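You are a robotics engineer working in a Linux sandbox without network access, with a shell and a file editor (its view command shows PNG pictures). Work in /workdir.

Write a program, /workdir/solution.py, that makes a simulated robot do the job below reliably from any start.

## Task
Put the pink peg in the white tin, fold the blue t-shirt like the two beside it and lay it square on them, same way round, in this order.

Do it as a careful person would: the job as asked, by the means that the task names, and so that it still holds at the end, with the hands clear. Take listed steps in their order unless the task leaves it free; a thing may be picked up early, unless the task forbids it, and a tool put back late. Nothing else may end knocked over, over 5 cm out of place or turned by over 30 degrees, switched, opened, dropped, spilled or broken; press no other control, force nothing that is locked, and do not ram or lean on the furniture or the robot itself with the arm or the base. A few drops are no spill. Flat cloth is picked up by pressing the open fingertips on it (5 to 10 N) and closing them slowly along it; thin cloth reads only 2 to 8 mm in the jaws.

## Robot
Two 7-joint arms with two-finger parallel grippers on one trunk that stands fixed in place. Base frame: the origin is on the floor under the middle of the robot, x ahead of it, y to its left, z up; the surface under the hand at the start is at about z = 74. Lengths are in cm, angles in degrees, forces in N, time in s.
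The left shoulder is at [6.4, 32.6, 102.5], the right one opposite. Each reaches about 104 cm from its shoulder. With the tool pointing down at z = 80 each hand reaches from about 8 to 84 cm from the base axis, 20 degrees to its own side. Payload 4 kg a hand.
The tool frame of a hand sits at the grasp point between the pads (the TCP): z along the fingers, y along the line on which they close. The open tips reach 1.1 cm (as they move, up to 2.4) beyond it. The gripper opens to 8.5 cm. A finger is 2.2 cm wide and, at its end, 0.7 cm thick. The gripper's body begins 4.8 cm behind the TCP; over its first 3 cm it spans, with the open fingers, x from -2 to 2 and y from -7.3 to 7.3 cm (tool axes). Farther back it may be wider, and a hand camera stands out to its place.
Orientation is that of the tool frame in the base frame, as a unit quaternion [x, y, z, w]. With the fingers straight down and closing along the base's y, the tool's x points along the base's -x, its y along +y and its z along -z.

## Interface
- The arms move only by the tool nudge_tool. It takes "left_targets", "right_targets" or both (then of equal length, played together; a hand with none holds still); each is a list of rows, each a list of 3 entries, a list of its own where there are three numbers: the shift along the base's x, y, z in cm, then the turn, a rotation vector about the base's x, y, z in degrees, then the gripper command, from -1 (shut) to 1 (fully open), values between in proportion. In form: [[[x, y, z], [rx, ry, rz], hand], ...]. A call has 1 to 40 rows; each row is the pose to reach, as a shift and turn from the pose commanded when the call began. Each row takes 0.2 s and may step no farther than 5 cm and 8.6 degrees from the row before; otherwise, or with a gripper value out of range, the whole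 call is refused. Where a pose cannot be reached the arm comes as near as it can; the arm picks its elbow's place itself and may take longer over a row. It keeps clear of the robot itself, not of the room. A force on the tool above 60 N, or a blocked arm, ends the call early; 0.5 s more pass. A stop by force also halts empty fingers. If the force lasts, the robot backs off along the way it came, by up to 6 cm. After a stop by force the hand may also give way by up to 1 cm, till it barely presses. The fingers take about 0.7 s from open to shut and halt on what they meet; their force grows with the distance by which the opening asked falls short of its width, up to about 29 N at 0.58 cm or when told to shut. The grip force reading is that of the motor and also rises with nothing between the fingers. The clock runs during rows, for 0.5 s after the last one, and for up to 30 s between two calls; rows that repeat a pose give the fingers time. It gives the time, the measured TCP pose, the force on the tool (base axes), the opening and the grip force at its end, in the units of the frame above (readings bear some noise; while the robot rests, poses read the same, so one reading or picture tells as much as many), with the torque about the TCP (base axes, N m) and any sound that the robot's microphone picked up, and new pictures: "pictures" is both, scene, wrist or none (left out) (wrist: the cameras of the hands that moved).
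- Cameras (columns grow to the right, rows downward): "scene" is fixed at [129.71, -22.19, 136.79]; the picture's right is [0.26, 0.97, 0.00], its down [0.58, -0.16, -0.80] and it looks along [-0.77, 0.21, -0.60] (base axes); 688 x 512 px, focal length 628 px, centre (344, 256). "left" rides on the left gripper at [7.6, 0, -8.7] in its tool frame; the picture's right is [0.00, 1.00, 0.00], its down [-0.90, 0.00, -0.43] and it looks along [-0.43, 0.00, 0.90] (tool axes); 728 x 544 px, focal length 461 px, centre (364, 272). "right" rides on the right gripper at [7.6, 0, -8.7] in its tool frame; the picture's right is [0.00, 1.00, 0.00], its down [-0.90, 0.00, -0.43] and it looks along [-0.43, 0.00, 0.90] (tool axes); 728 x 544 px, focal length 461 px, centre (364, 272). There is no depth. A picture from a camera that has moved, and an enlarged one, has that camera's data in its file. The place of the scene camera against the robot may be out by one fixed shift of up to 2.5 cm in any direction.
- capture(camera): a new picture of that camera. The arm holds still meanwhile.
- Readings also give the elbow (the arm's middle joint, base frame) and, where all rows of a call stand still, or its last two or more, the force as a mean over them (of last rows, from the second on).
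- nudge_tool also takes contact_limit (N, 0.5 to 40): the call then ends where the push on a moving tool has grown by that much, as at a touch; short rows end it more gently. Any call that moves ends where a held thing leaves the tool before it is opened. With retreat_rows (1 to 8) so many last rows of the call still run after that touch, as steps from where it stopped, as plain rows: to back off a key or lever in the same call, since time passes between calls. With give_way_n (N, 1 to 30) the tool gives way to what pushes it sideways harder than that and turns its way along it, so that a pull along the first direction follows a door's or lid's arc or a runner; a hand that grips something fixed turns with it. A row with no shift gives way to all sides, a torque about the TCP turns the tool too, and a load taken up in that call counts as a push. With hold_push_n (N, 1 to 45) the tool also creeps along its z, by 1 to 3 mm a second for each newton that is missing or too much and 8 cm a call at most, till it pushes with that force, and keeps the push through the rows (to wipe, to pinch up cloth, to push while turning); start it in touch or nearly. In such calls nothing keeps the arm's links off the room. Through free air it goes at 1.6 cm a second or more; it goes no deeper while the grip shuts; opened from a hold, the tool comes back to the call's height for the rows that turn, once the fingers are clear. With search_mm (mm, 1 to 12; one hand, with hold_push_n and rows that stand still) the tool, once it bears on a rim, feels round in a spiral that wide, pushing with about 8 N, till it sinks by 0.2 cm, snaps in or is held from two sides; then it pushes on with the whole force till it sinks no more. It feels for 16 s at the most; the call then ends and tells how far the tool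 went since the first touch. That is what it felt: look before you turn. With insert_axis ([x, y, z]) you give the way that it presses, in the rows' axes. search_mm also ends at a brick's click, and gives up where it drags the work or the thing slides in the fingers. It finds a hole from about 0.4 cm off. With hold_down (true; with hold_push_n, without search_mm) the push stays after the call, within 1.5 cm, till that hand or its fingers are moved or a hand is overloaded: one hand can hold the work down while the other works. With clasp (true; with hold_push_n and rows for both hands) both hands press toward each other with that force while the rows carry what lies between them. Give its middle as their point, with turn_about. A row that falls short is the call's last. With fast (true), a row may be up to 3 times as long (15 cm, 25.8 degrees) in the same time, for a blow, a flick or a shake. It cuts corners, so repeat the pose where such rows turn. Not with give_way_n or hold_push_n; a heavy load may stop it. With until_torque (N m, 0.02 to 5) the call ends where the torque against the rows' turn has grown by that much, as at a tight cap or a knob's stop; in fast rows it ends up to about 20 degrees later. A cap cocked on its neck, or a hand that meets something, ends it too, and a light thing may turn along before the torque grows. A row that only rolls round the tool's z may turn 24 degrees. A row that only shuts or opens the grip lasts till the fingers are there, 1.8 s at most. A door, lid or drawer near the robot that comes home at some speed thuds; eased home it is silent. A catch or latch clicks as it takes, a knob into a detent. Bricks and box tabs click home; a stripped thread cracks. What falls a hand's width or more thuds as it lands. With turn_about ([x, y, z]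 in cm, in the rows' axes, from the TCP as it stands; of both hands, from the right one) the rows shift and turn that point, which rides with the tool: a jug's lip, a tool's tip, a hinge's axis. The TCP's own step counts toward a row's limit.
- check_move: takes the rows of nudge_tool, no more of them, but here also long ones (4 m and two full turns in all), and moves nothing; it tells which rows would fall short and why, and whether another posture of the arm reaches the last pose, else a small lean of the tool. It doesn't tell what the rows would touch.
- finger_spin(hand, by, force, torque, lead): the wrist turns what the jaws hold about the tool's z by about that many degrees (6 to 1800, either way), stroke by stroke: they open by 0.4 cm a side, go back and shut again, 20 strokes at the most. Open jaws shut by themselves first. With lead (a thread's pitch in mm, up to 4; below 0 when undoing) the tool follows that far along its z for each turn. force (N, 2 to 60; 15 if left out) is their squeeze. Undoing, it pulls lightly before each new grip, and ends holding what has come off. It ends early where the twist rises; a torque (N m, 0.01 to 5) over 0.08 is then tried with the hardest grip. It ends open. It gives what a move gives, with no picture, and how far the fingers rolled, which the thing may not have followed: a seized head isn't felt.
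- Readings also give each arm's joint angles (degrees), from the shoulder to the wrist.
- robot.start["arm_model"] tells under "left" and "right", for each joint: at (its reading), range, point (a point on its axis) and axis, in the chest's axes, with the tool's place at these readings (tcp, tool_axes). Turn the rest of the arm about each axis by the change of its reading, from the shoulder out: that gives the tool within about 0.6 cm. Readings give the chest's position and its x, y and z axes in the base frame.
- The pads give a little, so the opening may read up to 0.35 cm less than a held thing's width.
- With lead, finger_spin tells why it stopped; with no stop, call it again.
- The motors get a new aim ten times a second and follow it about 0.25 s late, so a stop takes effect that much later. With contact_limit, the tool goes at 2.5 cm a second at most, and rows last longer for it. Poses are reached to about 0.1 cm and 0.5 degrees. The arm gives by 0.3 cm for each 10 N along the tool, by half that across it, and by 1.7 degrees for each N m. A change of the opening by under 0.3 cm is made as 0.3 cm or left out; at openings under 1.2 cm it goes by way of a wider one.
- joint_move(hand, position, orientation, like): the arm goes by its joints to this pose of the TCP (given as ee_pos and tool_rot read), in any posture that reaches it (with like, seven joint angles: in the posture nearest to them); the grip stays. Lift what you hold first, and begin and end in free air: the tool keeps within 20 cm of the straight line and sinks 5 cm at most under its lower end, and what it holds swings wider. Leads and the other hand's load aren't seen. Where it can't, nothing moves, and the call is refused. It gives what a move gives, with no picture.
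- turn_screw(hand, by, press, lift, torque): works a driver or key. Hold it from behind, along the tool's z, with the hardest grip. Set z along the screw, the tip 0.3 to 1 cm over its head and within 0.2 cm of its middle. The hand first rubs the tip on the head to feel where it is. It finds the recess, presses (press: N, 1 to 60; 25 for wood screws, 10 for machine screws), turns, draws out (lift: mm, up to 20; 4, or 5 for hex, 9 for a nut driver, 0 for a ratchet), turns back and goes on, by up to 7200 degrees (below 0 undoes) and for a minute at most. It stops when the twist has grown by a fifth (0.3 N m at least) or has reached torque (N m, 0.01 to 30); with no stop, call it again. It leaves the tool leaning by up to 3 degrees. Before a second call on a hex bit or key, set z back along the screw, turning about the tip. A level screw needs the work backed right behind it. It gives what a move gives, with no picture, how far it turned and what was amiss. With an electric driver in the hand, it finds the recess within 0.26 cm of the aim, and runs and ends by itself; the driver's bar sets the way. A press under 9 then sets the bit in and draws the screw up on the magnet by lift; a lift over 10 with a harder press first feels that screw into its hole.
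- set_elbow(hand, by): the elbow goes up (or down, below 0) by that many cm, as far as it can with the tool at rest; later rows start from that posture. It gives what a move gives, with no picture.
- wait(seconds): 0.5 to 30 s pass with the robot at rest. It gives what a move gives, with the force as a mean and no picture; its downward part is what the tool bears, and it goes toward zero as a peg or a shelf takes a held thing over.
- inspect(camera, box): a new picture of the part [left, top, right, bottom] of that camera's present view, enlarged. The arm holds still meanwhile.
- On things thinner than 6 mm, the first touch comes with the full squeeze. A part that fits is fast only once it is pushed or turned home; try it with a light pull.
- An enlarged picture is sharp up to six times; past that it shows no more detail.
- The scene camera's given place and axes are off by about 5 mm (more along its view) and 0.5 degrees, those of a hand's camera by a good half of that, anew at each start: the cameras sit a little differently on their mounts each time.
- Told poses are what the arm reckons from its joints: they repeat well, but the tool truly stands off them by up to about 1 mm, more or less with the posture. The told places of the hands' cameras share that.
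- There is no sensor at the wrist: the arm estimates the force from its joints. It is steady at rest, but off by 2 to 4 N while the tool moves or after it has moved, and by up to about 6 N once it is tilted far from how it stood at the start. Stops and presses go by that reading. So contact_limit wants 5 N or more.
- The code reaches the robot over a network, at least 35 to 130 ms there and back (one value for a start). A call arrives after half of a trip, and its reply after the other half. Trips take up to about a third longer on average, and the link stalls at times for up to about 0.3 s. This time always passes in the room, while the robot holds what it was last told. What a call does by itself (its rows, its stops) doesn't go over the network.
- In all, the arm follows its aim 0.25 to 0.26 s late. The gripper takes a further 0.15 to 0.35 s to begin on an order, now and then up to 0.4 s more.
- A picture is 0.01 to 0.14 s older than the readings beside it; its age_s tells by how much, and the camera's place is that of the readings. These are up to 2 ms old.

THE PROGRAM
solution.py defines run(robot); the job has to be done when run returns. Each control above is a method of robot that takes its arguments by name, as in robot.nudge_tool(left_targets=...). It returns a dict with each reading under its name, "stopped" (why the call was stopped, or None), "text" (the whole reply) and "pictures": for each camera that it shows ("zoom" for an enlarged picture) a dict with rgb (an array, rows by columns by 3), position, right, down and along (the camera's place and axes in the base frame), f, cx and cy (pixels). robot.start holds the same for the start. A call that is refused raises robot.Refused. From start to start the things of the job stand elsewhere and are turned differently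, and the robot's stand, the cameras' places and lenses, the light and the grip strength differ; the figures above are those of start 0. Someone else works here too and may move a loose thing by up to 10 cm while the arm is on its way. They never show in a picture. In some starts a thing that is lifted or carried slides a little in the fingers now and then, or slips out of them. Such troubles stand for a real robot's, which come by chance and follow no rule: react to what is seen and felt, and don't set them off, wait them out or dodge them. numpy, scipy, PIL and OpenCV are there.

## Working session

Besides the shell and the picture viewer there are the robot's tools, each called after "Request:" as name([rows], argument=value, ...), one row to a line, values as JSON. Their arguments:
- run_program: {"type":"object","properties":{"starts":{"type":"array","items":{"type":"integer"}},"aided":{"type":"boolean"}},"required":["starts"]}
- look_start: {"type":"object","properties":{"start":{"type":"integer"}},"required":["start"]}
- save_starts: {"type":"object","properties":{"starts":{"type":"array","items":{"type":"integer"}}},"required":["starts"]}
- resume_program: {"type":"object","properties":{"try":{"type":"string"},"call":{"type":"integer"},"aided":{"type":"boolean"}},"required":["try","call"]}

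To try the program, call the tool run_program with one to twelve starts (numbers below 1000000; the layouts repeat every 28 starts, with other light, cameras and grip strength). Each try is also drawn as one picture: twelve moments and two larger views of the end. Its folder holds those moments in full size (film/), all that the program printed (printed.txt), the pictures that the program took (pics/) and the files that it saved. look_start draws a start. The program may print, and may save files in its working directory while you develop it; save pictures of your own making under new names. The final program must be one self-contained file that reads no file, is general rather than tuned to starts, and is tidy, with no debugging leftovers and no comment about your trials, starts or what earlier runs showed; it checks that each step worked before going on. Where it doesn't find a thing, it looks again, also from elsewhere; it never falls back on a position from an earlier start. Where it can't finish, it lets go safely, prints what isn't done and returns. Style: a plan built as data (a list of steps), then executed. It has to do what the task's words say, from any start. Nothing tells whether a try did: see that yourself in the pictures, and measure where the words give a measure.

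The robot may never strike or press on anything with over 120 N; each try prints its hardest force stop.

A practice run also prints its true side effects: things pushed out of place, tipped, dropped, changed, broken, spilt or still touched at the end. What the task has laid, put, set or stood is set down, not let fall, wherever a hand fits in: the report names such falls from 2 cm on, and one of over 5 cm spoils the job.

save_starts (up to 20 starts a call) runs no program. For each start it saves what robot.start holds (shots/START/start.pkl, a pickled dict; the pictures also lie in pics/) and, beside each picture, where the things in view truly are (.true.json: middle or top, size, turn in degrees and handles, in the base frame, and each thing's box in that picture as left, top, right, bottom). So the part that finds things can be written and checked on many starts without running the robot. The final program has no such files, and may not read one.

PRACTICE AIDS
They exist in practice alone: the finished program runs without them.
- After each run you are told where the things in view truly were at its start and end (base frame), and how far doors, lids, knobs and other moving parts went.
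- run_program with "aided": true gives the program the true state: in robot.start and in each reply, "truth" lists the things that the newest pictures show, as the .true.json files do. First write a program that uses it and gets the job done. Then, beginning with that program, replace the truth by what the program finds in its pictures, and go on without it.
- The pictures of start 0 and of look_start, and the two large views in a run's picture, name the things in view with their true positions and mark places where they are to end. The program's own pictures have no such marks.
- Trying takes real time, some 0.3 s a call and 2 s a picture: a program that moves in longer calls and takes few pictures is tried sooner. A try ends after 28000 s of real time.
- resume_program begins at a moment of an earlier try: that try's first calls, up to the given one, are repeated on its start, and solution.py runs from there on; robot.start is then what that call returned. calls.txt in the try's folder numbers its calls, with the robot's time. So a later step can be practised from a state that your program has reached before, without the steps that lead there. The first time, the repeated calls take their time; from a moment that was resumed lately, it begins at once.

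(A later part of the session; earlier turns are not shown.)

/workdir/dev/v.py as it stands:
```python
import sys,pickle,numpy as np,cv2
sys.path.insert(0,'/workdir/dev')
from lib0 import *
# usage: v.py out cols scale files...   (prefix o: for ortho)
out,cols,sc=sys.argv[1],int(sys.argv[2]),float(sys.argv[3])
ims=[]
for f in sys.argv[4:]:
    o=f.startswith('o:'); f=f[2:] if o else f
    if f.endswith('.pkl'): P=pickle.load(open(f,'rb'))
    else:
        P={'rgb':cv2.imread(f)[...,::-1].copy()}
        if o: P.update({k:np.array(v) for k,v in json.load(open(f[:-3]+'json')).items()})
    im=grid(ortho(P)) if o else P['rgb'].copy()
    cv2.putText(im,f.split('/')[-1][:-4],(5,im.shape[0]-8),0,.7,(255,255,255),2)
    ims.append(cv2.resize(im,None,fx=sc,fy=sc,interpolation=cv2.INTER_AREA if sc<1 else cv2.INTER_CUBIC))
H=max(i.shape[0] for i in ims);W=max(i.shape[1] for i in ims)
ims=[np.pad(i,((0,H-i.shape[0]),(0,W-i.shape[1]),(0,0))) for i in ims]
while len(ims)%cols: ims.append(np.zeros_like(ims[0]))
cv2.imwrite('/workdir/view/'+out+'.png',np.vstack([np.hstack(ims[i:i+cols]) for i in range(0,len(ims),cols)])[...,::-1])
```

Request:
run_program(starts=[0,1,2,10,14,15,18,19,22,23,24,27], aided=true)

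```text
start 0: the program ran to its end; ended at 83 s after 47 calls; force stops 0; side effects: pelota peg was dropped, not set down; picture: runs/008_start0/film.png
truly, at the start (base frame, cm): pink peg middle [51.6, 33.4, 74.7], turned -164.0 degrees; pelota tin top [77.2, -29.5, 74.4], turned -90.0 degrees; blue t-shirt middle [68.8, 7.7, 75.0], its own corners (two of the hem, then the upper outer ends) [[61.5, 20.5, 74.2], [51.6, 0.1, 74.2], [75.3, -14.8, 74.3], [68.7, 25.9, 74.1]], the middle of its top edge [85.3, 9.7, 74.2], 58% lying open; folded red t-shirt middle [54.2, -27.7, 77.1], turned -91.0 degrees; folded yellow t-shirt middle [55.2, -27.5, 75.0], turned -94.0 degrees; wing nut middle [48.5, 51.3, 75.2], turned -90.0 degrees; buffer middle [42.9, 51.7, 74.6], turned -90.0 degrees; wing nut middle [54.0, 51.3, 75.2], turned -90.0 degrees; buffer middle [37.7, 51.7, 74.6], turned -90.0 degrees; wing nut middle [59.5, 51.3, 75.2], turned -90.0 degrees; buffer middle [32.5, 51.7, 74.6], turned -90.0 degrees; white tin middle [77.2, -29.5, 75.5], turned -90.0 degrees; bearing ring middle [37.5, 64.0, 75.0], turned -90.0 degrees
truly, at the end (base frame, cm): pink peg middle [69.3, -24.6, 74.7], turned -75.0 degrees; pelota tin top [77.2, -29.5, 74.4], turned -90.0 degrees; blue t-shirt middle [68.8, 7.7, 75.0], its own corners (two of the hem, then the upper outer ends) [[61.5, 20.5, 74.2], [51.6, 0.1, 74.2], [75.3, -14.8, 74.3], [68.7, 25.9, 74.1]], the middle of its top edge [85.3, 9.7, 74.2], 58% lying open; folded red t-shirt middle [54.2, -27.7, 77.1], turned -91.0 degrees; folded yellow t-shirt middle [55.2, -27.5, 75.0], turned -94.0 degrees; white tin middle [77.2, -29.5, 75.5], turned -90.0 degrees
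SETBACK put_peg_in_tin the white tin was not found

start 1: the program ran to its end; ended at 79 s after 47 calls; force stops 0; side effects: pelota peg was dropped, not set down; picture: runs/008_start1/film.png
truly, at the start (base frame, cm): pink peg middle [61.0, 29.7, 74.7], turned 101.0 degrees; pelota tin top [77.2, -34.5, 74.4], turned -90.0 degrees; blue t-shirt middle [61.4, 8.1, 75.0], its own corners (two of the hem, then the upper outer ends) [[52.8, 20.1, 74.2], [45.2, -1.2, 74.2], [70.3, -13.5, 74.3], [59.4, 26.2, 74.1]], the middle of its top edge [77.7, 11.9, 74.2], 58% lying open; folded red t-shirt middle [54.1, -35.2, 77.1], turned -90.0 degrees; folded yellow t-shirt middle [55.1, -34.9, 75.0], turned -92.0 degrees; wing nut middle [48.5, 46.3, 75.2], turned -90.0 degrees; wing nut middle [54.0, 46.3, 75.2], turned -90.0 degrees; buffer middle [42.9, 46.7, 74.6], turned -90.0 degrees; wing nut middle [59.5, 46.3, 75.2], turned -90.0 degrees; buffer middle [37.7, 46.7, 74.6], turned -90.0 degrees; white tin middle [77.2, -34.5, 75.5], turned -90.0 degrees; buffer middle [32.5, 46.7, 74.6], turned -90.0 degrees
truly, at the end (base frame, cm): pink peg middle [69.7, -34.9, 76.3], turned -180.0 degrees; pelota tin top [77.2, -34.5, 74.4], turned -90.0 degrees; blue t-shirt middle [61.4, 8.1, 75.0], its own corners (two of the hem, then the upper outer ends) [[52.8, 20.1, 74.2], [45.2, -1.2, 74.2], [70.3, -13.5, 74.3], [59.4, 26.2, 74.1]], the middle of its top edge [77.7, 11.9, 74.2], 58% lying open; folded red t-shirt middle [54.1, -35.2, 77.1], turned -90.0 degrees; folded yellow t-shirt middle [55.1, -34.9, 75.0], turned -92.0 degrees; white tin middle [77.2, -34.5, 75.5], turned -90.0 degrees
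SETBACK put_peg_in_tin the white tin was not found

start 2: the program ran to its end; ended at 87 s after 47 calls; force stops 0; side effects: pelota peg was dropped, not set down; picture: runs/008_start2/film.png
truly, at the start (base frame, cm): pink peg middle [65.0, 33.4, 74.7], turned -32.0 degrees; pelota tin top [77.2, -29.5, 74.4], turned -90.0 degrees; blue t-shirt middle [68.9, 7.6, 75.0], its own corners (two of the hem, then the upper outer ends) [[61.0, 20.1, 74.2], [52.1, -0.8, 74.2], [76.5, -14.5, 74.3], [67.9, 25.8, 74.1]], the middle of its top edge [85.3, 10.4, 74.2], 58% lying open; folded red t-shirt middle [55.6, -27.5, 77.1], turned -86.0 degrees; folded yellow t-shirt middle [56.8, -26.8, 75.0], turned -88.0 degrees; white tin middle [77.2, -29.5, 75.5], turned -90.0 degrees; wing nut middle [48.5, 51.3, 75.2], turned -90.0 degrees; wing nut middle [54.0, 51.3, 75.2], turned -90.0 degrees; buffer middle [42.9, 51.7, 74.6], turned -90.0 degrees; wing nut middle [59.5, 51.3, 75.2], turned -90.0 degrees; buffer middle [37.7, 51.7, 74.6], turned -90.0 degrees
truly, at the end (base frame, cm): pink peg middle [64.7, -28.5, 78.9], turned 1.0 degrees; pelota tin top [77.2, -29.5, 74.4], turned -90.0 degrees; blue t-shirt middle [68.9, 7.6, 75.0], its own corners (two of the hem, then the upper outer ends) [[61.0, 20.1, 74.2], [52.1, -0.8, 74.2], [76.5, -14.5, 74.3], [67.9, 25.8, 74.1]], the middle of its top edge [85.3, 10.4, 74.2], 58% lying open; folded red t-shirt middle [55.6, -27.5, 77.1], turned -86.0 degrees; folded yellow t-shirt middle [56.8, -26.8, 75.0], turned -88.0 degrees; white tin middle [77.2, -29.5, 75.5], turned -90.0 degrees
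SETBACK put_peg_in_tin the white tin was not found

start 10: the program ran to its end; ended at 79 s after 47 calls; force stops 0; side effects: pelota peg was dropped, not set down; picture: runs/008_start10/film.png
truly, at the start (base frame, cm): pink peg middle [49.7, 26.2, 74.7], turned 93.0 degrees; pelota tin top [77.2, -29.5, 74.4], turned -90.0 degrees; blue t-shirt middle [59.8, 6.2, 75.0], its own corners (two of the hem, then the upper outer ends) [[51.5, 18.4, 74.2], [43.3, -2.7, 74.2], [68.1, -15.7, 74.3], [58.3, 24.3, 74.1]], the middle of its top edge [76.1, 9.5, 74.2], 58% lying open; folded red t-shirt middle [56.0, -31.0, 77.1], turned -77.0 degrees; folded yellow t-shirt middle [57.0, -29.7, 75.0], turned -80.0 degrees; wing nut middle [48.5, 51.3, 75.2], turned -90.0 degrees; wing nut middle [54.0, 51.3, 75.2], turned -90.0 degrees; wing nut middle [59.5, 51.3, 75.2], turned -90.0 degrees; buffer middle [42.9, 51.7, 74.6], turned -90.0 degrees; buffer middle [37.7, 51.7, 74.6], turned -90.0 degrees; buffer middle [32.5, 51.7, 74.6], turned -90.0 degrees
truly, at the end (base frame, cm): pink peg middle [88.8, -27.5, 74.7], turned 136.0 degrees; pelota tin top [77.2, -29.5, 74.4], turned -90.0 degrees; blue t-shirt middle [59.8, 6.2, 75.0], its own corners (two of the hem, then the upper outer ends) [[51.5, 18.4, 74.2], [43.3, -2.7, 74.2], [68.1, -15.7, 74.3], [58.3, 24.3, 74.1]], the middle of its top edge [76.1, 9.5, 74.2], 58% lying open; folded red t-shirt middle [56.0, -31.0, 77.1], turned -77.0 degrees; folded yellow t-shirt middle [57.0, -29.7, 75.0], turned -80.0 degrees; white tin middle [77.2, -29.5, 75.5], turned -90.0 degrees
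SETBACK put_peg_in_tin the white tin was not found

start 14: the program ran to its end; ended at 38 s after 17 calls; force stops 0; side effects: none; picture: runs/008_start14/film.png
truly, at the start (base frame, cm): pink peg middle [45.7, 21.8, 74.7], turned 33.0 degrees; pelota tin top [72.2, -34.5, 74.4], turned -90.0 degrees; blue t-shirt middle [64.6, 3.8, 75.0], its own corners (two of the hem, then the upper outer ends) [[56.2, 15.9, 74.2], [48.2, -5.3, 74.2], [73.1, -18.1, 74.3], [62.9, 21.9, 74.1]], the middle of its top edge [80.9, 7.3, 74.2], 58% lying open; folded red t-shirt middle [48.9, -30.5, 77.1], turned -89.0 degrees; folded yellow t-shirt middle [49.9, -30.1, 75.0], turned -91.0 degrees; white tin middle [72.2, -34.5, 75.5], turned -90.0 degrees
truly, at the end (base frame, cm): pink peg middle [45.7, 21.8, 74.7], turned 33.0 degrees; pelota tin top [72.2, -34.5, 74.4], turned -90.0 degrees; blue t-shirt middle [64.6, 3.8, 75.0], its own corners (two of the hem, then the upper outer ends) [[56.2, 15.9, 74.2], [48.2, -5.3, 74.2], [73.1, -18.1, 74.3], [62.9, 21.9, 74.1]], the middle of its top edge [80.9, 7.3, 74.2], 58% lying open; folded red t-shirt middle [48.9, -30.5, 77.1], turned -89.0 degrees; folded yellow t-shirt middle [49.9, -30.1, 75.0], turned -91.0 degrees; white tin middle [72.2, -34.5, 75.5], turned -90.0 degrees
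SETBACK put_peg_in_tin stopped in row 9 (right hand): the arm was blocked (hand on the other arm); the commanded pose is now the measured one

start 15: the program ran to its end; ended at 80 s after 47 calls; force stops 0; side effects: pelota peg was dropped, not set down; picture: runs/008_start15/film.png
truly, at the start (base frame, cm): pink peg middle [58.0, 41.5, 74.7], turned 139.0 degrees; pelota tin top [72.2, -19.5, 74.4], turned -90.0 degrees; blue t-shirt middle [58.6, 22.8, 75.1], its own corners (two of the hem, then the upper outer ends) [[52.4, 36.1, 74.2], [40.9, 16.7, 74.2], [63.3, -0.2, 74.3], [60.0, 40.5, 76.0]], the middle of its top edge [75.4, 23.4, 74.2], 58% lying open; folded red t-shirt middle [49.9, -18.4, 77.1], turned -94.0 degrees; folded yellow t-shirt middle [50.9, -18.4, 75.0], turned -96.0 degrees; white tin middle [72.2, -19.5, 75.5], turned -90.0 degrees; wing nut middle [43.5, 61.3, 75.2], turned -90.0 degrees; wing nut middle [49.0, 61.3, 75.2], turned -90.0 degrees; wing nut middle [54.5, 61.3, 75.2], turned -90.0 degrees; buffer middle [37.9, 61.7, 74.6], turned -90.0 degrees
truly, at the end (base frame, cm): pink peg middle [65.2, -9.6, 74.7], turned -27.0 degrees; pelota tin top [72.2, -19.5, 74.4], turned -90.0 degrees; blue t-shirt middle [58.6, 22.8, 75.0], its own corners (two of the hem, then the upper outer ends) [[52.4, 36.1, 74.2], [40.9, 16.7, 74.2], [63.3, -0.2, 74.3], [60.1, 41.0, 74.5]], the middle of its top edge [75.4, 23.4, 74.2], 59% lying open; folded red t-shirt middle [49.9, -18.4, 77.1], turned -94.0 degrees; folded yellow t-shirt middle [50.9, -18.4, 75.0], turned -96.0 degrees; white tin middle [72.2, -19.5, 75.5], turned -90.0 degrees
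SETBACK put_peg_in_tin the white tin was not found

start 18: the program ran to its end; ended at 83 s after 47 calls; force stops 0; side effects: pelota peg was dropped, not set down; picture: runs/008_start18/film.png
truly, at the start (base frame, cm): pink peg middle [51.7, 45.9, 74.7], turned -88.0 degrees; pelota tin top [72.2, -19.5, 74.4], turned -90.0 degrees; blue t-shirt middle [57.3, 22.0, 75.0], its own corners (two of the hem, then the upper outer ends) [[47.9, 33.4, 74.2], [41.7, 11.6, 74.2], [67.6, 0.9, 74.3], [54.1, 39.9, 74.1]], the middle of its top edge [73.3, 26.8, 74.2], 58% lying open; folded red t-shirt middle [50.4, -20.0, 77.1], turned -90.0 degrees; folded yellow t-shirt middle [51.4, -19.8, 75.0], turned -93.0 degrees; white tin middle [72.2, -19.5, 75.5], turned -90.0 degrees; wing nut middle [49.0, 61.3, 75.2], turned -90.0 degrees; wing nut middle [54.5, 61.3, 75.2], turned -90.0 degrees; wing nut middle [43.5, 61.3, 75.2], turned -90.0 degrees; buffer middle [37.9, 61.7, 74.6], turned -90.0 degrees
truly, at the end (base frame, cm): pink peg middle [69.8, -19.5, 76.8], turned -180.0 degrees; pelota tin top [72.2, -19.5, 74.4], turned -90.0 degrees; blue t-shirt middle [57.3, 22.0, 75.0], its own corners (two of the hem, then the upper outer ends) [[47.9, 33.4, 74.2], [41.7, 11.6, 74.2], [67.6, 0.9, 74.3], [54.1, 39.9, 74.1]], the middle of its top edge [73.3, 26.8, 74.2], 58% lying open; folded red t-shirt middle [50.4, -20.0, 77.1], turned -90.0 degrees; folded yellow t-shirt middle [51.4, -19.7, 75.0], turned -93.0 degrees; white tin middle [72.2, -19.5, 75.5], turned -90.0 degrees
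SETBACK put_peg_in_tin the white tin was not found

start 19: the program ran to its end; ended at 87 s after 47 calls; force stops 0; side effects: pelota peg was dropped, not set down; picture: runs/008_start19/film.png
truly, at the start (base frame, cm): pink peg middle [53.1, 23.4, 74.7], turned 76.0 degrees; pelota tin top [77.2, -34.5, 74.4], turned -90.0 degrees; blue t-shirt middle [62.3, 1.9, 75.0], its own corners (two of the hem, then the upper outer ends) [[54.7, 14.5, 74.2], [45.4, -6.1, 74.2], [69.4, -20.4, 74.3], [61.8, 20.1, 74.1]], the middle of its top edge [78.8, 4.4, 74.2], 58% lying open; folded red t-shirt middle [56.0, -37.9, 77.1], turned -90.0 degrees; folded yellow t-shirt middle [57.0, -37.6, 75.0], turned -93.0 degrees; white tin middle [77.2, -34.5, 75.5], turned -90.0 degrees; wing nut middle [48.5, 46.3, 75.2], turned -90.0 degrees; buffer middle [42.9, 46.7, 74.6], turned -90.0 degrees; buffer middle [37.7, 46.7, 74.6], turned -90.0 degrees
truly, at the end (base frame, cm): pink peg middle [69.5, -32.3, 74.7], turned -98.0 degrees; pelota tin top [77.2, -34.5, 74.4], turned -90.0 degrees; blue t-shirt middle [62.3, 1.9, 75.0], its own corners (two of the hem, then the upper outer ends) [[54.7, 14.5, 74.2], [45.4, -6.1, 74.2], [69.4, -20.4, 74.3], [61.8, 20.1, 74.1]], the middle of its top edge [78.8, 4.4, 74.2], 58% lying open; folded red t-shirt middle [56.0, -37.9, 77.1], turned -90.0 degrees; folded yellow t-shirt middle [57.0, -37.6, 75.0], turned -93.0 degrees; white tin middle [77.2, -34.5, 75.5], turned -90.0 degrees
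SETBACK put_peg_in_tin the white tin was not found

start 22: the program ran to its end; ended at 84 s after 47 calls; force stops 0; side effects: pelota peg was dropped, not set down; picture: runs/008_start22/film.png
truly, at the start (base frame, cm): pink peg middle [57.7, 34.3, 74.7], turned 83.0 degrees; pelota tin top [67.2, -24.5, 74.4], turned -90.0 degrees; blue t-shirt middle [48.8, 12.8, 75.0], its own corners (two of the hem, then the upper outer ends) [[39.7, 24.3, 74.2], [33.1, 2.7, 74.2], [58.7, -8.4, 74.3], [46.0, 30.7, 74.1]], the middle of its top edge [64.9, 17.3, 74.2], 58% lying open; folded red t-shirt middle [46.7, -27.9, 77.1], turned -91.0 degrees; folded yellow t-shirt middle [47.7, -27.7, 75.0], turned -94.0 degrees; white tin middle [67.2, -24.5, 75.5], turned -90.0 degrees; wing nut middle [49.5, 56.3, 75.2], turned -90.0 degrees; wing nut middle [44.0, 56.3, 75.2], turned -90.0 degrees; wing nut middle [38.5, 56.3, 75.2], turned -90.0 degrees; buffer middle [32.9, 56.7, 74.6], turned -90.0 degrees
truly, at the end (base frame, cm): pink peg middle [60.3, -25.8, 74.7], turned 104.0 degrees; pelota tin top [67.2, -24.5, 74.4], turned -90.0 degrees; blue t-shirt middle [48.8, 12.8, 75.0], its own corners (two of the hem, then the upper outer ends) [[39.7, 24.3, 74.2], [33.1, 2.7, 74.2], [58.7, -8.4, 74.3], [46.0, 30.7, 74.1]], the middle of its top edge [64.9, 17.3, 74.2], 58% lying open; folded red t-shirt middle [46.7, -27.9, 77.1], turned -91.0 degrees; folded yellow t-shirt middle [47.7, -27.7, 75.0], turned -94.0 degrees; white tin middle [67.2, -24.5, 75.5], turned -90.0 degrees
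SETBACK put_peg_in_tin the white tin was not found

start 23: the program ran to its end; ended at 80 s after 47 calls; force stops 0; side effects: pelota peg was dropped, not set down; picture: runs/008_start23/film.png
truly, at the start (base frame, cm): pink peg middle [63.1, 33.1, 74.7], turned -174.0 degrees; pelota tin top [72.2, -24.5, 74.4], turned -90.0 degrees; blue t-shirt middle [59.3, 14.9, 75.0], its own corners (two of the hem, then the upper outer ends) [[50.4, 26.7, 74.2], [43.3, 5.1, 74.2], [68.7, -6.5, 74.3], [56.8, 32.9, 74.1]], the middle of its top edge [75.4, 19.1, 74.2], 58% lying open; folded red t-shirt middle [51.5, -26.4, 77.1], turned -81.0 degrees; folded yellow t-shirt middle [52.6, -25.3, 75.0], turned -83.0 degrees; white tin middle [72.2, -24.5, 75.5], turned -90.0 degrees; wing nut middle [49.0, 56.3, 75.2], turned -90.0 degrees; wing nut middle [43.5, 56.3, 75.2], turned -90.0 degrees; wing nut middle [54.5, 56.3, 75.2], turned -90.0 degrees
truly, at the end (base frame, cm): pink peg middle [84.5, -20.7, 74.8], turned -165.0 degrees; pelota tin top [72.2, -24.5, 74.4], turned -90.0 degrees; blue t-shirt middle [59.3, 14.9, 75.0], its own corners (two of the hem, then the upper outer ends) [[50.4, 26.7, 74.2], [43.3, 5.1, 74.2], [68.7, -6.5, 74.3], [56.8, 32.9, 74.1]], the middle of its top edge [75.4, 19.1, 74.2], 58% lying open; folded red t-shirt middle [51.5, -26.4, 77.1], turned -81.0 degrees; folded yellow t-shirt middle [52.6, -25.3, 75.0], turned -83.0 degrees; white tin middle [72.2, -24.5, 75.5], turned -90.0 degrees
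SETBACK put_peg_in_tin the white tin was not found

start 24: the program ran to its end; ended at 81 s after 47 calls; force stops 0; side effects: pelota peg was dropped, not set down; picture: runs/008_start24/film.png
truly, at the start (base frame, cm): pink peg middle [51.6, 41.8, 74.7], turned 11.0 degrees; pelota tin top [72.2, -24.5, 74.4], turned -90.0 degrees; blue t-shirt middle [55.3, 13.2, 75.0], its own corners (two of the hem, then the upper outer ends) [[47.7, 25.8, 74.2], [38.4, 5.2, 74.2], [62.4, -9.1, 74.3], [54.7, 31.4, 74.1]], the middle of its top edge [71.8, 15.7, 74.2], 58% lying open; folded red t-shirt middle [49.9, -22.1, 77.1], turned -85.0 degrees; folded yellow t-shirt middle [51.1, -21.3, 75.0], turned -88.0 degrees; wing nut middle [49.0, 56.3, 75.2], turned -90.0 degrees; wing nut middle [43.5, 56.3, 75.2], turned -90.0 degrees; wing nut middle [54.5, 56.3, 75.2], turned -90.0 degrees; buffer middle [37.9, 56.7, 74.6], turned -90.0 degrees; buffer middle [32.7, 56.7, 74.6], turned -90.0 degrees; buffer middle [27.5, 56.7, 74.6], turned -90.0 degrees; white tin middle [72.2, -24.5, 75.5], turned -90.0 degrees
truly, at the end (base frame, cm): pink peg middle [65.6, -28.3, 74.7], turned -81.0 degrees; pelota tin top [72.2, -24.5, 74.4], turned -90.0 degrees; blue t-shirt middle [55.3, 13.2, 75.0], its own corners (two of the hem, then the upper outer ends) [[47.7, 25.8, 74.2], [38.4, 5.2, 74.2], [62.4, -9.1, 74.3], [54.7, 31.4, 74.1]], the middle of its top edge [71.8, 15.7, 74.2], 58% lying open; folded red t-shirt middle [49.9, -22.1, 77.1], turned -85.0 degrees; folded yellow t-shirt middle [51.1, -21.3, 75.0], turned -88.0 degrees; white tin middle [72.2, -24.5, 75.5], turned -90.0 degrees
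SETBACK put_peg_in_tin the white tin was not found

start 27: the program ran to its end; ended at 79 s after 47 calls; force stops 0; side effects: pelota peg was dropped, not set down; picture: runs/008_start27/film.png
truly, at the start (base frame, cm): pink peg middle [42.3, 33.9, 74.7], turned 159.0 degrees; pelota tin top [72.2, -34.5, 74.4], turned -90.0 degrees; blue t-shirt middle [56.2, 4.0, 75.0], its own corners (two of the hem, then the upper outer ends) [[50.6, 17.6, 74.2], [38.2, -1.4, 74.2], [59.8, -19.1, 74.3], [58.3, 22.0, 74.1]], the middle of its top edge [72.8, 4.0, 74.2], 58% lying open; folded red t-shirt middle [51.0, -31.9, 77.1], turned -100.0 degrees; folded yellow t-shirt middle [52.0, -32.1, 75.0], turned -103.0 degrees; wing nut middle [49.0, 46.3, 75.2], turned -90.0 degrees; wing nut middle [54.5, 46.3, 75.2], turned -90.0 degrees; wing nut middle [43.5, 46.3, 75.2], turned -90.0 degrees; buffer middle [37.9, 46.7, 74.6], turned -90.0 degrees; white tin middle [72.2, -34.5, 75.5], turned -90.0 degrees; buffer middle [32.7, 46.7, 74.6], turned -90.0 degrees; buffer middle [27.5, 46.7, 74.6], turned -90.0 degrees
truly, at the end (base frame, cm): pink peg middle [72.8, -35.7, 75.1], turned -66.0 degrees; pelota tin top [72.2, -34.5, 74.4], turned -90.0 degrees; blue t-shirt middle [56.2, 4.0, 75.0], its own corners (two of the hem, then the upper outer ends) [[50.6, 17.6, 74.2], [38.2, -1.4, 74.2], [59.8, -19.1, 74.3], [58.3, 22.0, 74.1]], the middle of its top edge [72.8, 4.0, 74.2], 58% lying open; folded red t-shirt middle [51.0, -31.9, 77.1], turned -100.0 degrees; folded yellow t-shirt middle [52.0, -32.1, 75.0], turned -103.0 degrees; white tin middle [72.2, -34.5, 75.5], turned -90.0 degrees
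SETBACK put_peg_in_tin the white tin was not found
```

```bash
cd /workdir; cut -c1-200 runs/008_start0/log.txt | head -80; grep -h offsets runs/008*/log.txt; R=runs/008_start0; python dev/v.py out 4 0.55 $R/*pass_peg_left.pkl $R/*pass_peg_right.pkl $R/*put_peg*.pkl
```

```text
== get_ready
1 jm t=7.7 |l [52.0,30.0,112.0] Fz=1.7 w=8.51 j=[-23,8,-31,89,7,64,-10] |r [52.3,-14.8,101.2] Fz=0.1 w=8.51 j=[0,32,-36,76,18,78,144]  
2 jm t=16.2 |l [52.0,30.0,112.0] Fz=2.0 w=8.51 j=[-23,8,-31,89,7,64,-10] |r [52.0,-30.0,112.0] Fz=0.0 w=8.51 j=[-22,8,-31,89,8,65,-10]  
== survey
3 mv t=17.9 |l [47.4,34.0,102.2] Fz=1.3 w=8.51 j=[-27,8,-29,106,5,52,-3] |r [58.9,-28.0,118.9] Fz=-1.3 w=8.51 j=[-17,14,-34,72,15,72,-16]  
4 shot 004_survey_right.pkl
    find_tin [76.89, -29.01, 89.7, 13.01, 9.44]
5 mv t=20.0 |l [48.9,28.0,118.9] Fz=1.3 w=8.51 j=[-23,-1,-31,87,3,69,-9] |r [47.4,-34.1,102.2] Fz=-0.8 w=8.51 j=[-30,8,-31,106,5,52,-3]  
6 shot 006_survey_left.pkl
    find_peg [51.33, 33.24, 14.05, 7.36, 2.22]
== pass_peg
7 mv t=22.7 |l [47.5,34.0,102.2] Fz=1.8 w=8.51 j=[-30,8,-31,106,5,52,-3] |r [42.9,-6.0,118.9] Fz=-0.5 w=8.51 j=[8,11,-51,78,30,82,-58]  
8 shot 008_pass_peg_right.pkl
    find_free_spot [47.5, 21.5]
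9 mv t=25.5 |l [48.9,31.2,118.9] Fz=1.0 w=8.51 j=[-12,6,-33,80,26,82,-62] |r [47.4,-34.0,102.2] Fz=-0.9 w=8.51 j=[-28,8,-30,106,5,52,-3]  
10 shot 010_pass_peg_left.pkl
11 mv t=29.2 |l [49.3,35.7,118.9] Fz=1.3 w=8.51 j=[-32,8,-14,77,-22,85,69] |r [47.4,-34.0,102.2] Fz=-0.7 w=8.51 j=[-28,8,-30,106,5,52,-4]  
12 shot 012_pass_peg_left.pkl
    find_peg [51.48, 33.31, 13.91, 7.29, 2.13]
    find_peg [51.16, 33.39, 13.32, 7.33, 2.18]
13 mv t=31.9 |l [51.3,33.2,86.2] Fz=1.4 w=8.51 j=[-3,32,-3,100,2,48,-16] |r [47.4,-34.0,102.2] Fz=0.0 w=8.51 j=[-28,8,-30,106,5,52,-4]  
14 shot 014_pass_peg_left.pkl
    find_peg [51.52, 33.41, 15.36, 7.8, 2.2]
15 mv t=33.6 |l [51.5,33.4,82.4] Fz=0.9 w=4.44 j=[-3,36,-3,102,2,42,-17] |r [47.4,-34.0,102.2] Fz=-1.5 w=8.51 j=[-28,8,-30,106,5,52,-4]  
16 mv t=36.5 |l [51.6,33.4,76.6] Fz=2.0 w=4.44 j=[-2,42,-2,104,3,34,-17] |r [47.4,-34.0,102.2] Fz=-1.6 w=8.51 j=[-28,8,-30,106,5,52,-4]  
17 mv t=38.4 |l [51.6,33.4,76.6] Fz=2.3 w=1.85 j=[-2,42,-2,104,3,34,-17] |r [47.4,-34.0,102.2] Fz=-1.5 w=8.51 j=[-28,8,-30,106,5,52,-4]  
18 mv t=39.6 |l [51.5,33.4,84.3] Fz=0.1 w=1.85 j=[-2,34,-2,101,2,45,-16] |r [47.4,-34.0,102.2] Fz=-0.5 w=8.51 j=[-28,8,-30,106,5,52,-4]  
19 mv t=41.1 |l [47.6,21.4,84.3] Fz=0.0 w=1.85 j=[8,32,-10,106,8,43,-8] |r [47.4,-34.0,102.2] Fz=-0.7 w=8.51 j=[-28,8,-30,106,5,52,-4]  
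20 mv t=42.1 |l [47.4,21.6,80.1] Fz=-0.4 w=1.85 j=[9,36,-9,108,9,36,-8] |r [47.4,-34.0,102.2] Fz=-1.5 w=8.51 j=[-28,8,-30,106,5,52,-4]  
21 mv t=44.1 |l [47.5,21.5,76.6] Fz=0.8 w=1.85 j=[10,41,-8,109,10,32,-10] |r [47.4,-34.0,102.2] Fz=-1.4 w=8.51 j=[-28,8,-30,106,5,52,-4]  
22 mv t=45.1 |l [47.5,21.5,76.6] Fz=0.6 w=3.41 j=[10,41,-8,109,10,32,-10] |r [47.4,-34.0,102.2] Fz=-1.4 w=8.51 j=[-28,8,-30,106,5,52,-4]  
23 mv t=46.4 |l [47.5,21.5,86.7] Fz=-0.2 w=3.41 j=[8,30,-10,104,7,47,-7] |r [47.4,-34.0,102.2] Fz=-1.1 w=8.51 j=[-28,8,-30,106,5,52,-4]  
24 mv t=49.0 |l [44.4,21.5,118.8] Fz=2.0 w=8.51 j=[11,-5,-12,90,9,71,-24] |r [47.4,-34.0,102.2] Fz=-1.3 w=8.51 j=[-28,8,-30,106,5,52,-4]  
25 shot 025_pass_peg_left.pkl
    find_peg [47.42, 21.49, -13.98, 7.38, 2.16]
== put_peg_in_tin
26 mv t=53.2 |l [47.0,32.2,104.6] Fz=1.7 w=8.51 j=[1,3,0,106,0,54,-1] |r [45.4,13.0,115.9] Fz=-0.8 w=8.51 j=[61,50,2,11,25,117,-81]  SHORT right hand out of reach, approached as far as the arm can: ro
27 shot 027_put_peg_in_tin_right.pkl
28 mv t=56.6 |l [47.4,34.0,102.2] Fz=1.5 w=8.51 j=[0,6,2,107,-1,52,2] |r [45.5,19.0,118.9] Fz=-1.4 w=8.51 j=[46,32,-20,43,16,81,-10]  
29 shot 029_put_peg_in_tin_right.pkl
    find_peg [47.45, 21.99, -15.18, 7.46, 2.28]
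    find_peg [47.05, 21.62, -13.74, 7.35, 2.13]
30 mv t=59.3 |l [47.4,34.0,102.2] Fz=1.4 w=8.51 j=[-1,6,2,107,-1,53,2] |r [47.4,21.4,86.1] Fz=-0.2 w=8.51 j=[51,63,-6,36,5,81,-69]  
31 shot 031_put_peg_in_tin_right.pkl
    find_peg [47.62, 21.37, -13.28, 7.78, 2.17]
32 mv t=61.0 |l [47.4,34.0,102.2] Fz=1.5 w=8.51 j=[-1,6,2,107,-1,53,2] |r [47.6,21.4,82.4] Fz=0.0 w=4.4 j=[51,64,-6,40,5,76,-68]  
33 mv t=64.5 |l [47.4,34.0,102.2] Fz=1.6 w=8.51 j=[-1,6,2,107,-1,53,2] |r [47.7,21.4,76.7] Fz=-0.1 w=4.4 j=[48,69,-14,41,14,71,-71]  
34 mv t=66.4 |l [47.4,34.0,102.2] Fz=1.5 w=8.51 j=[-1,6,2,107,-1,53,2] |r [47.7,21.4,76.6] Fz=-0.4 w=1.87 j=[48,69,-14,41,14,71,-71]  
35 mv t=67.6 |l [47.4,34.0,102.2] Fz=1.5 w=8.51 j=[-1,6,2,107,-1,53,2] |r [47.5,21.4,84.2] Fz=-1.0 w=1.87 j=[49,64,-14,38,13,79,-71]  
36 mv t=71.3 |l [47.4,34.0,102.3] Fz=1.9 w=8.51 j=[-1,6,2,107,-1,52,3] |r [67.8,-29.1,88.9] Fz=-0.1 w=1.85 j=[-6,37,-16,94,26,27,-26]  
37 shot 037_put_peg_in_tin_right.pkl
    find_tin NoneType
38 mv t=73.3 |l [47.4,34.0,102.2] Fz=0.4 w=8.51 j=[0,6,1,107,0,52,2] |r [67.8,-28.9,103.0] Fz=-1.6 w=1.85 j=[-11,28,-24,80,20,49,-18]  
39 shot 039_put_peg_in_tin_right.pkl
    find_tin NoneType
40 mv t=75.4 |l [47.4,34.0,102.2] Fz=2.8 w=8.51 j=[0,6,2,106,-1,53,2] |r [67.8,-29.1,118.8] Fz=-1.2 w=1.85 j=[-8,27,-25,53,17,78,-12]  
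41 shot 041_put_peg_in_tin_right.pkl
    find_tin NoneType
SETBACK the white tin was not found
offsets {'left': array([-0.22938371, -0.03735867]), 'right': array([ 0.34627219, -0.23017343])}
42 mv t=77.3 |l [47.4,34.0,102.2] Fz=2.8 w=8.51 j=[0,6,2,106,-1,53,2] |r [67.8,-29.1,118.8] Fz=-1.1 w=8.51 j=[-8,27,-25,53,17,78,-12]  
43 mv t=78.3 |l [47.4,34.0,105.2] Fz=0.7 w=8.51 j=[0,5,2,102,-1,58,2] |r [67.8,-29.0,121.8] Fz=-1.8 w=8.51 j=[-6,28,-24,45,17,84,-12]  
44 mv t=80.1 |l [47.4,34.0,102.2] Fz=2.5 w=8.51 j=[-1,6,2,107,-1,52,3] |r [51.9,-28.0,118.8] Fz=-0.3 w=8.51 j=[-16,3,-26,83,6,69,-10]  
45 shot 045_cloth_right.pkl
   truth {'top_z': 79.9, 'corners': [[51.6, 0.1, 74.2], [74.2, -15.5, 74.3], [86.5, 14.0, 74.8], [67.5, 26.1, 74.2]], 'own_corners': [[61.5, 20.5, 74.2], [51.6, 0.1, 74.2], [75.3, -14.8, 74.3], [68.7,
    find_pile [54.06, -27.54, -0.59, 21.69, 17.78]
46 mv t=82.6 |l [56.9,10.0,118.9] Fz=0.8 w=8.51 j=[26,18,-8,64,17,77,-34] |r [47.4,-34.0,102.3] Fz=0.7 w=8.51 j=[-20,7,-21,106,3,52,-2]  
47 shot 047_cloth_left.pkl
   truth {'top_z': 79.9, 'corners': [[51.6, 0.1, 74.2], [74.2, -15.5, 74.3], [86.5, 14.0, 74.8], [67.5, 26.1, 74.2]], 'own_corners': [[61.5, 20.5, 74.2], [51.6, 0.1, 74.2], [75.3, -14.8, 74.3], [68.7,
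pink peg {'name': 'pink peg', 'centre': [69.3, -24.6, 74.7], 'size': [7.4, 2.2, 1.5], 'yaw': -75.0, 'tilt': 180, 'foot_top_z': [74.0, 75.5]}
white tin {'name': 'white tin', 'centre': [77.2, -29.5, 75.5], 'size': [13.0, 9.0, 3.0], 'yaw': -90.0, 'tilt': 0, 'foot_top_z': [74.0, 77.0]}
folded red t-shirt {'name': 'folded red t-shirt', 'centre': [54.2, -27.7, 77.1], 'size': [18.9, 22.9, 2.1], 'yaw': -91.0, 'tilt': 0, 'foot_top_z': [76.1, 78.2]}
offsets {'left': array([-0.22938371, -0.03735867]), 'right': array([ 0.34627219, -0.23017343])}
offsets {'left': array([-0.04944366,  0.14631839]), 'right': array([-0.27275617,  0.40705928])}
offsets {'left': array([ 0.25884564, -0.07503031]), 'right': array([0.27664415, 0.0646126 ])}
offsets {'right': array([0.06505205, 0.40542303])}
offsets {'left': array([-0.03060108,  0.02630075]), 'right': array([ 0.35425789, -0.14439682])}
offsets {'left': array([-0.42891393,  0.07526842]), 'right': array([ 0.1963553 , -0.21176633])}
offsets {'left': array([0.26600607, 0.09084246]), 'right': array([-0.23281579, -0.02910696])}
offsets {'left': array([0.33654013, 0.31456162]), 'right': array([-0.29074306,  0.22901179])}
offsets {'left': array([0.29376754, 0.32845982]), 'right': array([-0.30293108,  0.12066357])}
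offsets {'left': array([0.41230203, 0.01284156]), 'right': array([-0.09297462, -0.18300918])}
offsets {'left': array([-0.08742673, -0.00882137]), 'right': array([ 0.10819085, -0.30555287])}
offsets {'left': array([0.02590567, 0.32949392]), 'right': array([0.25675961, 0.24084021])}
```

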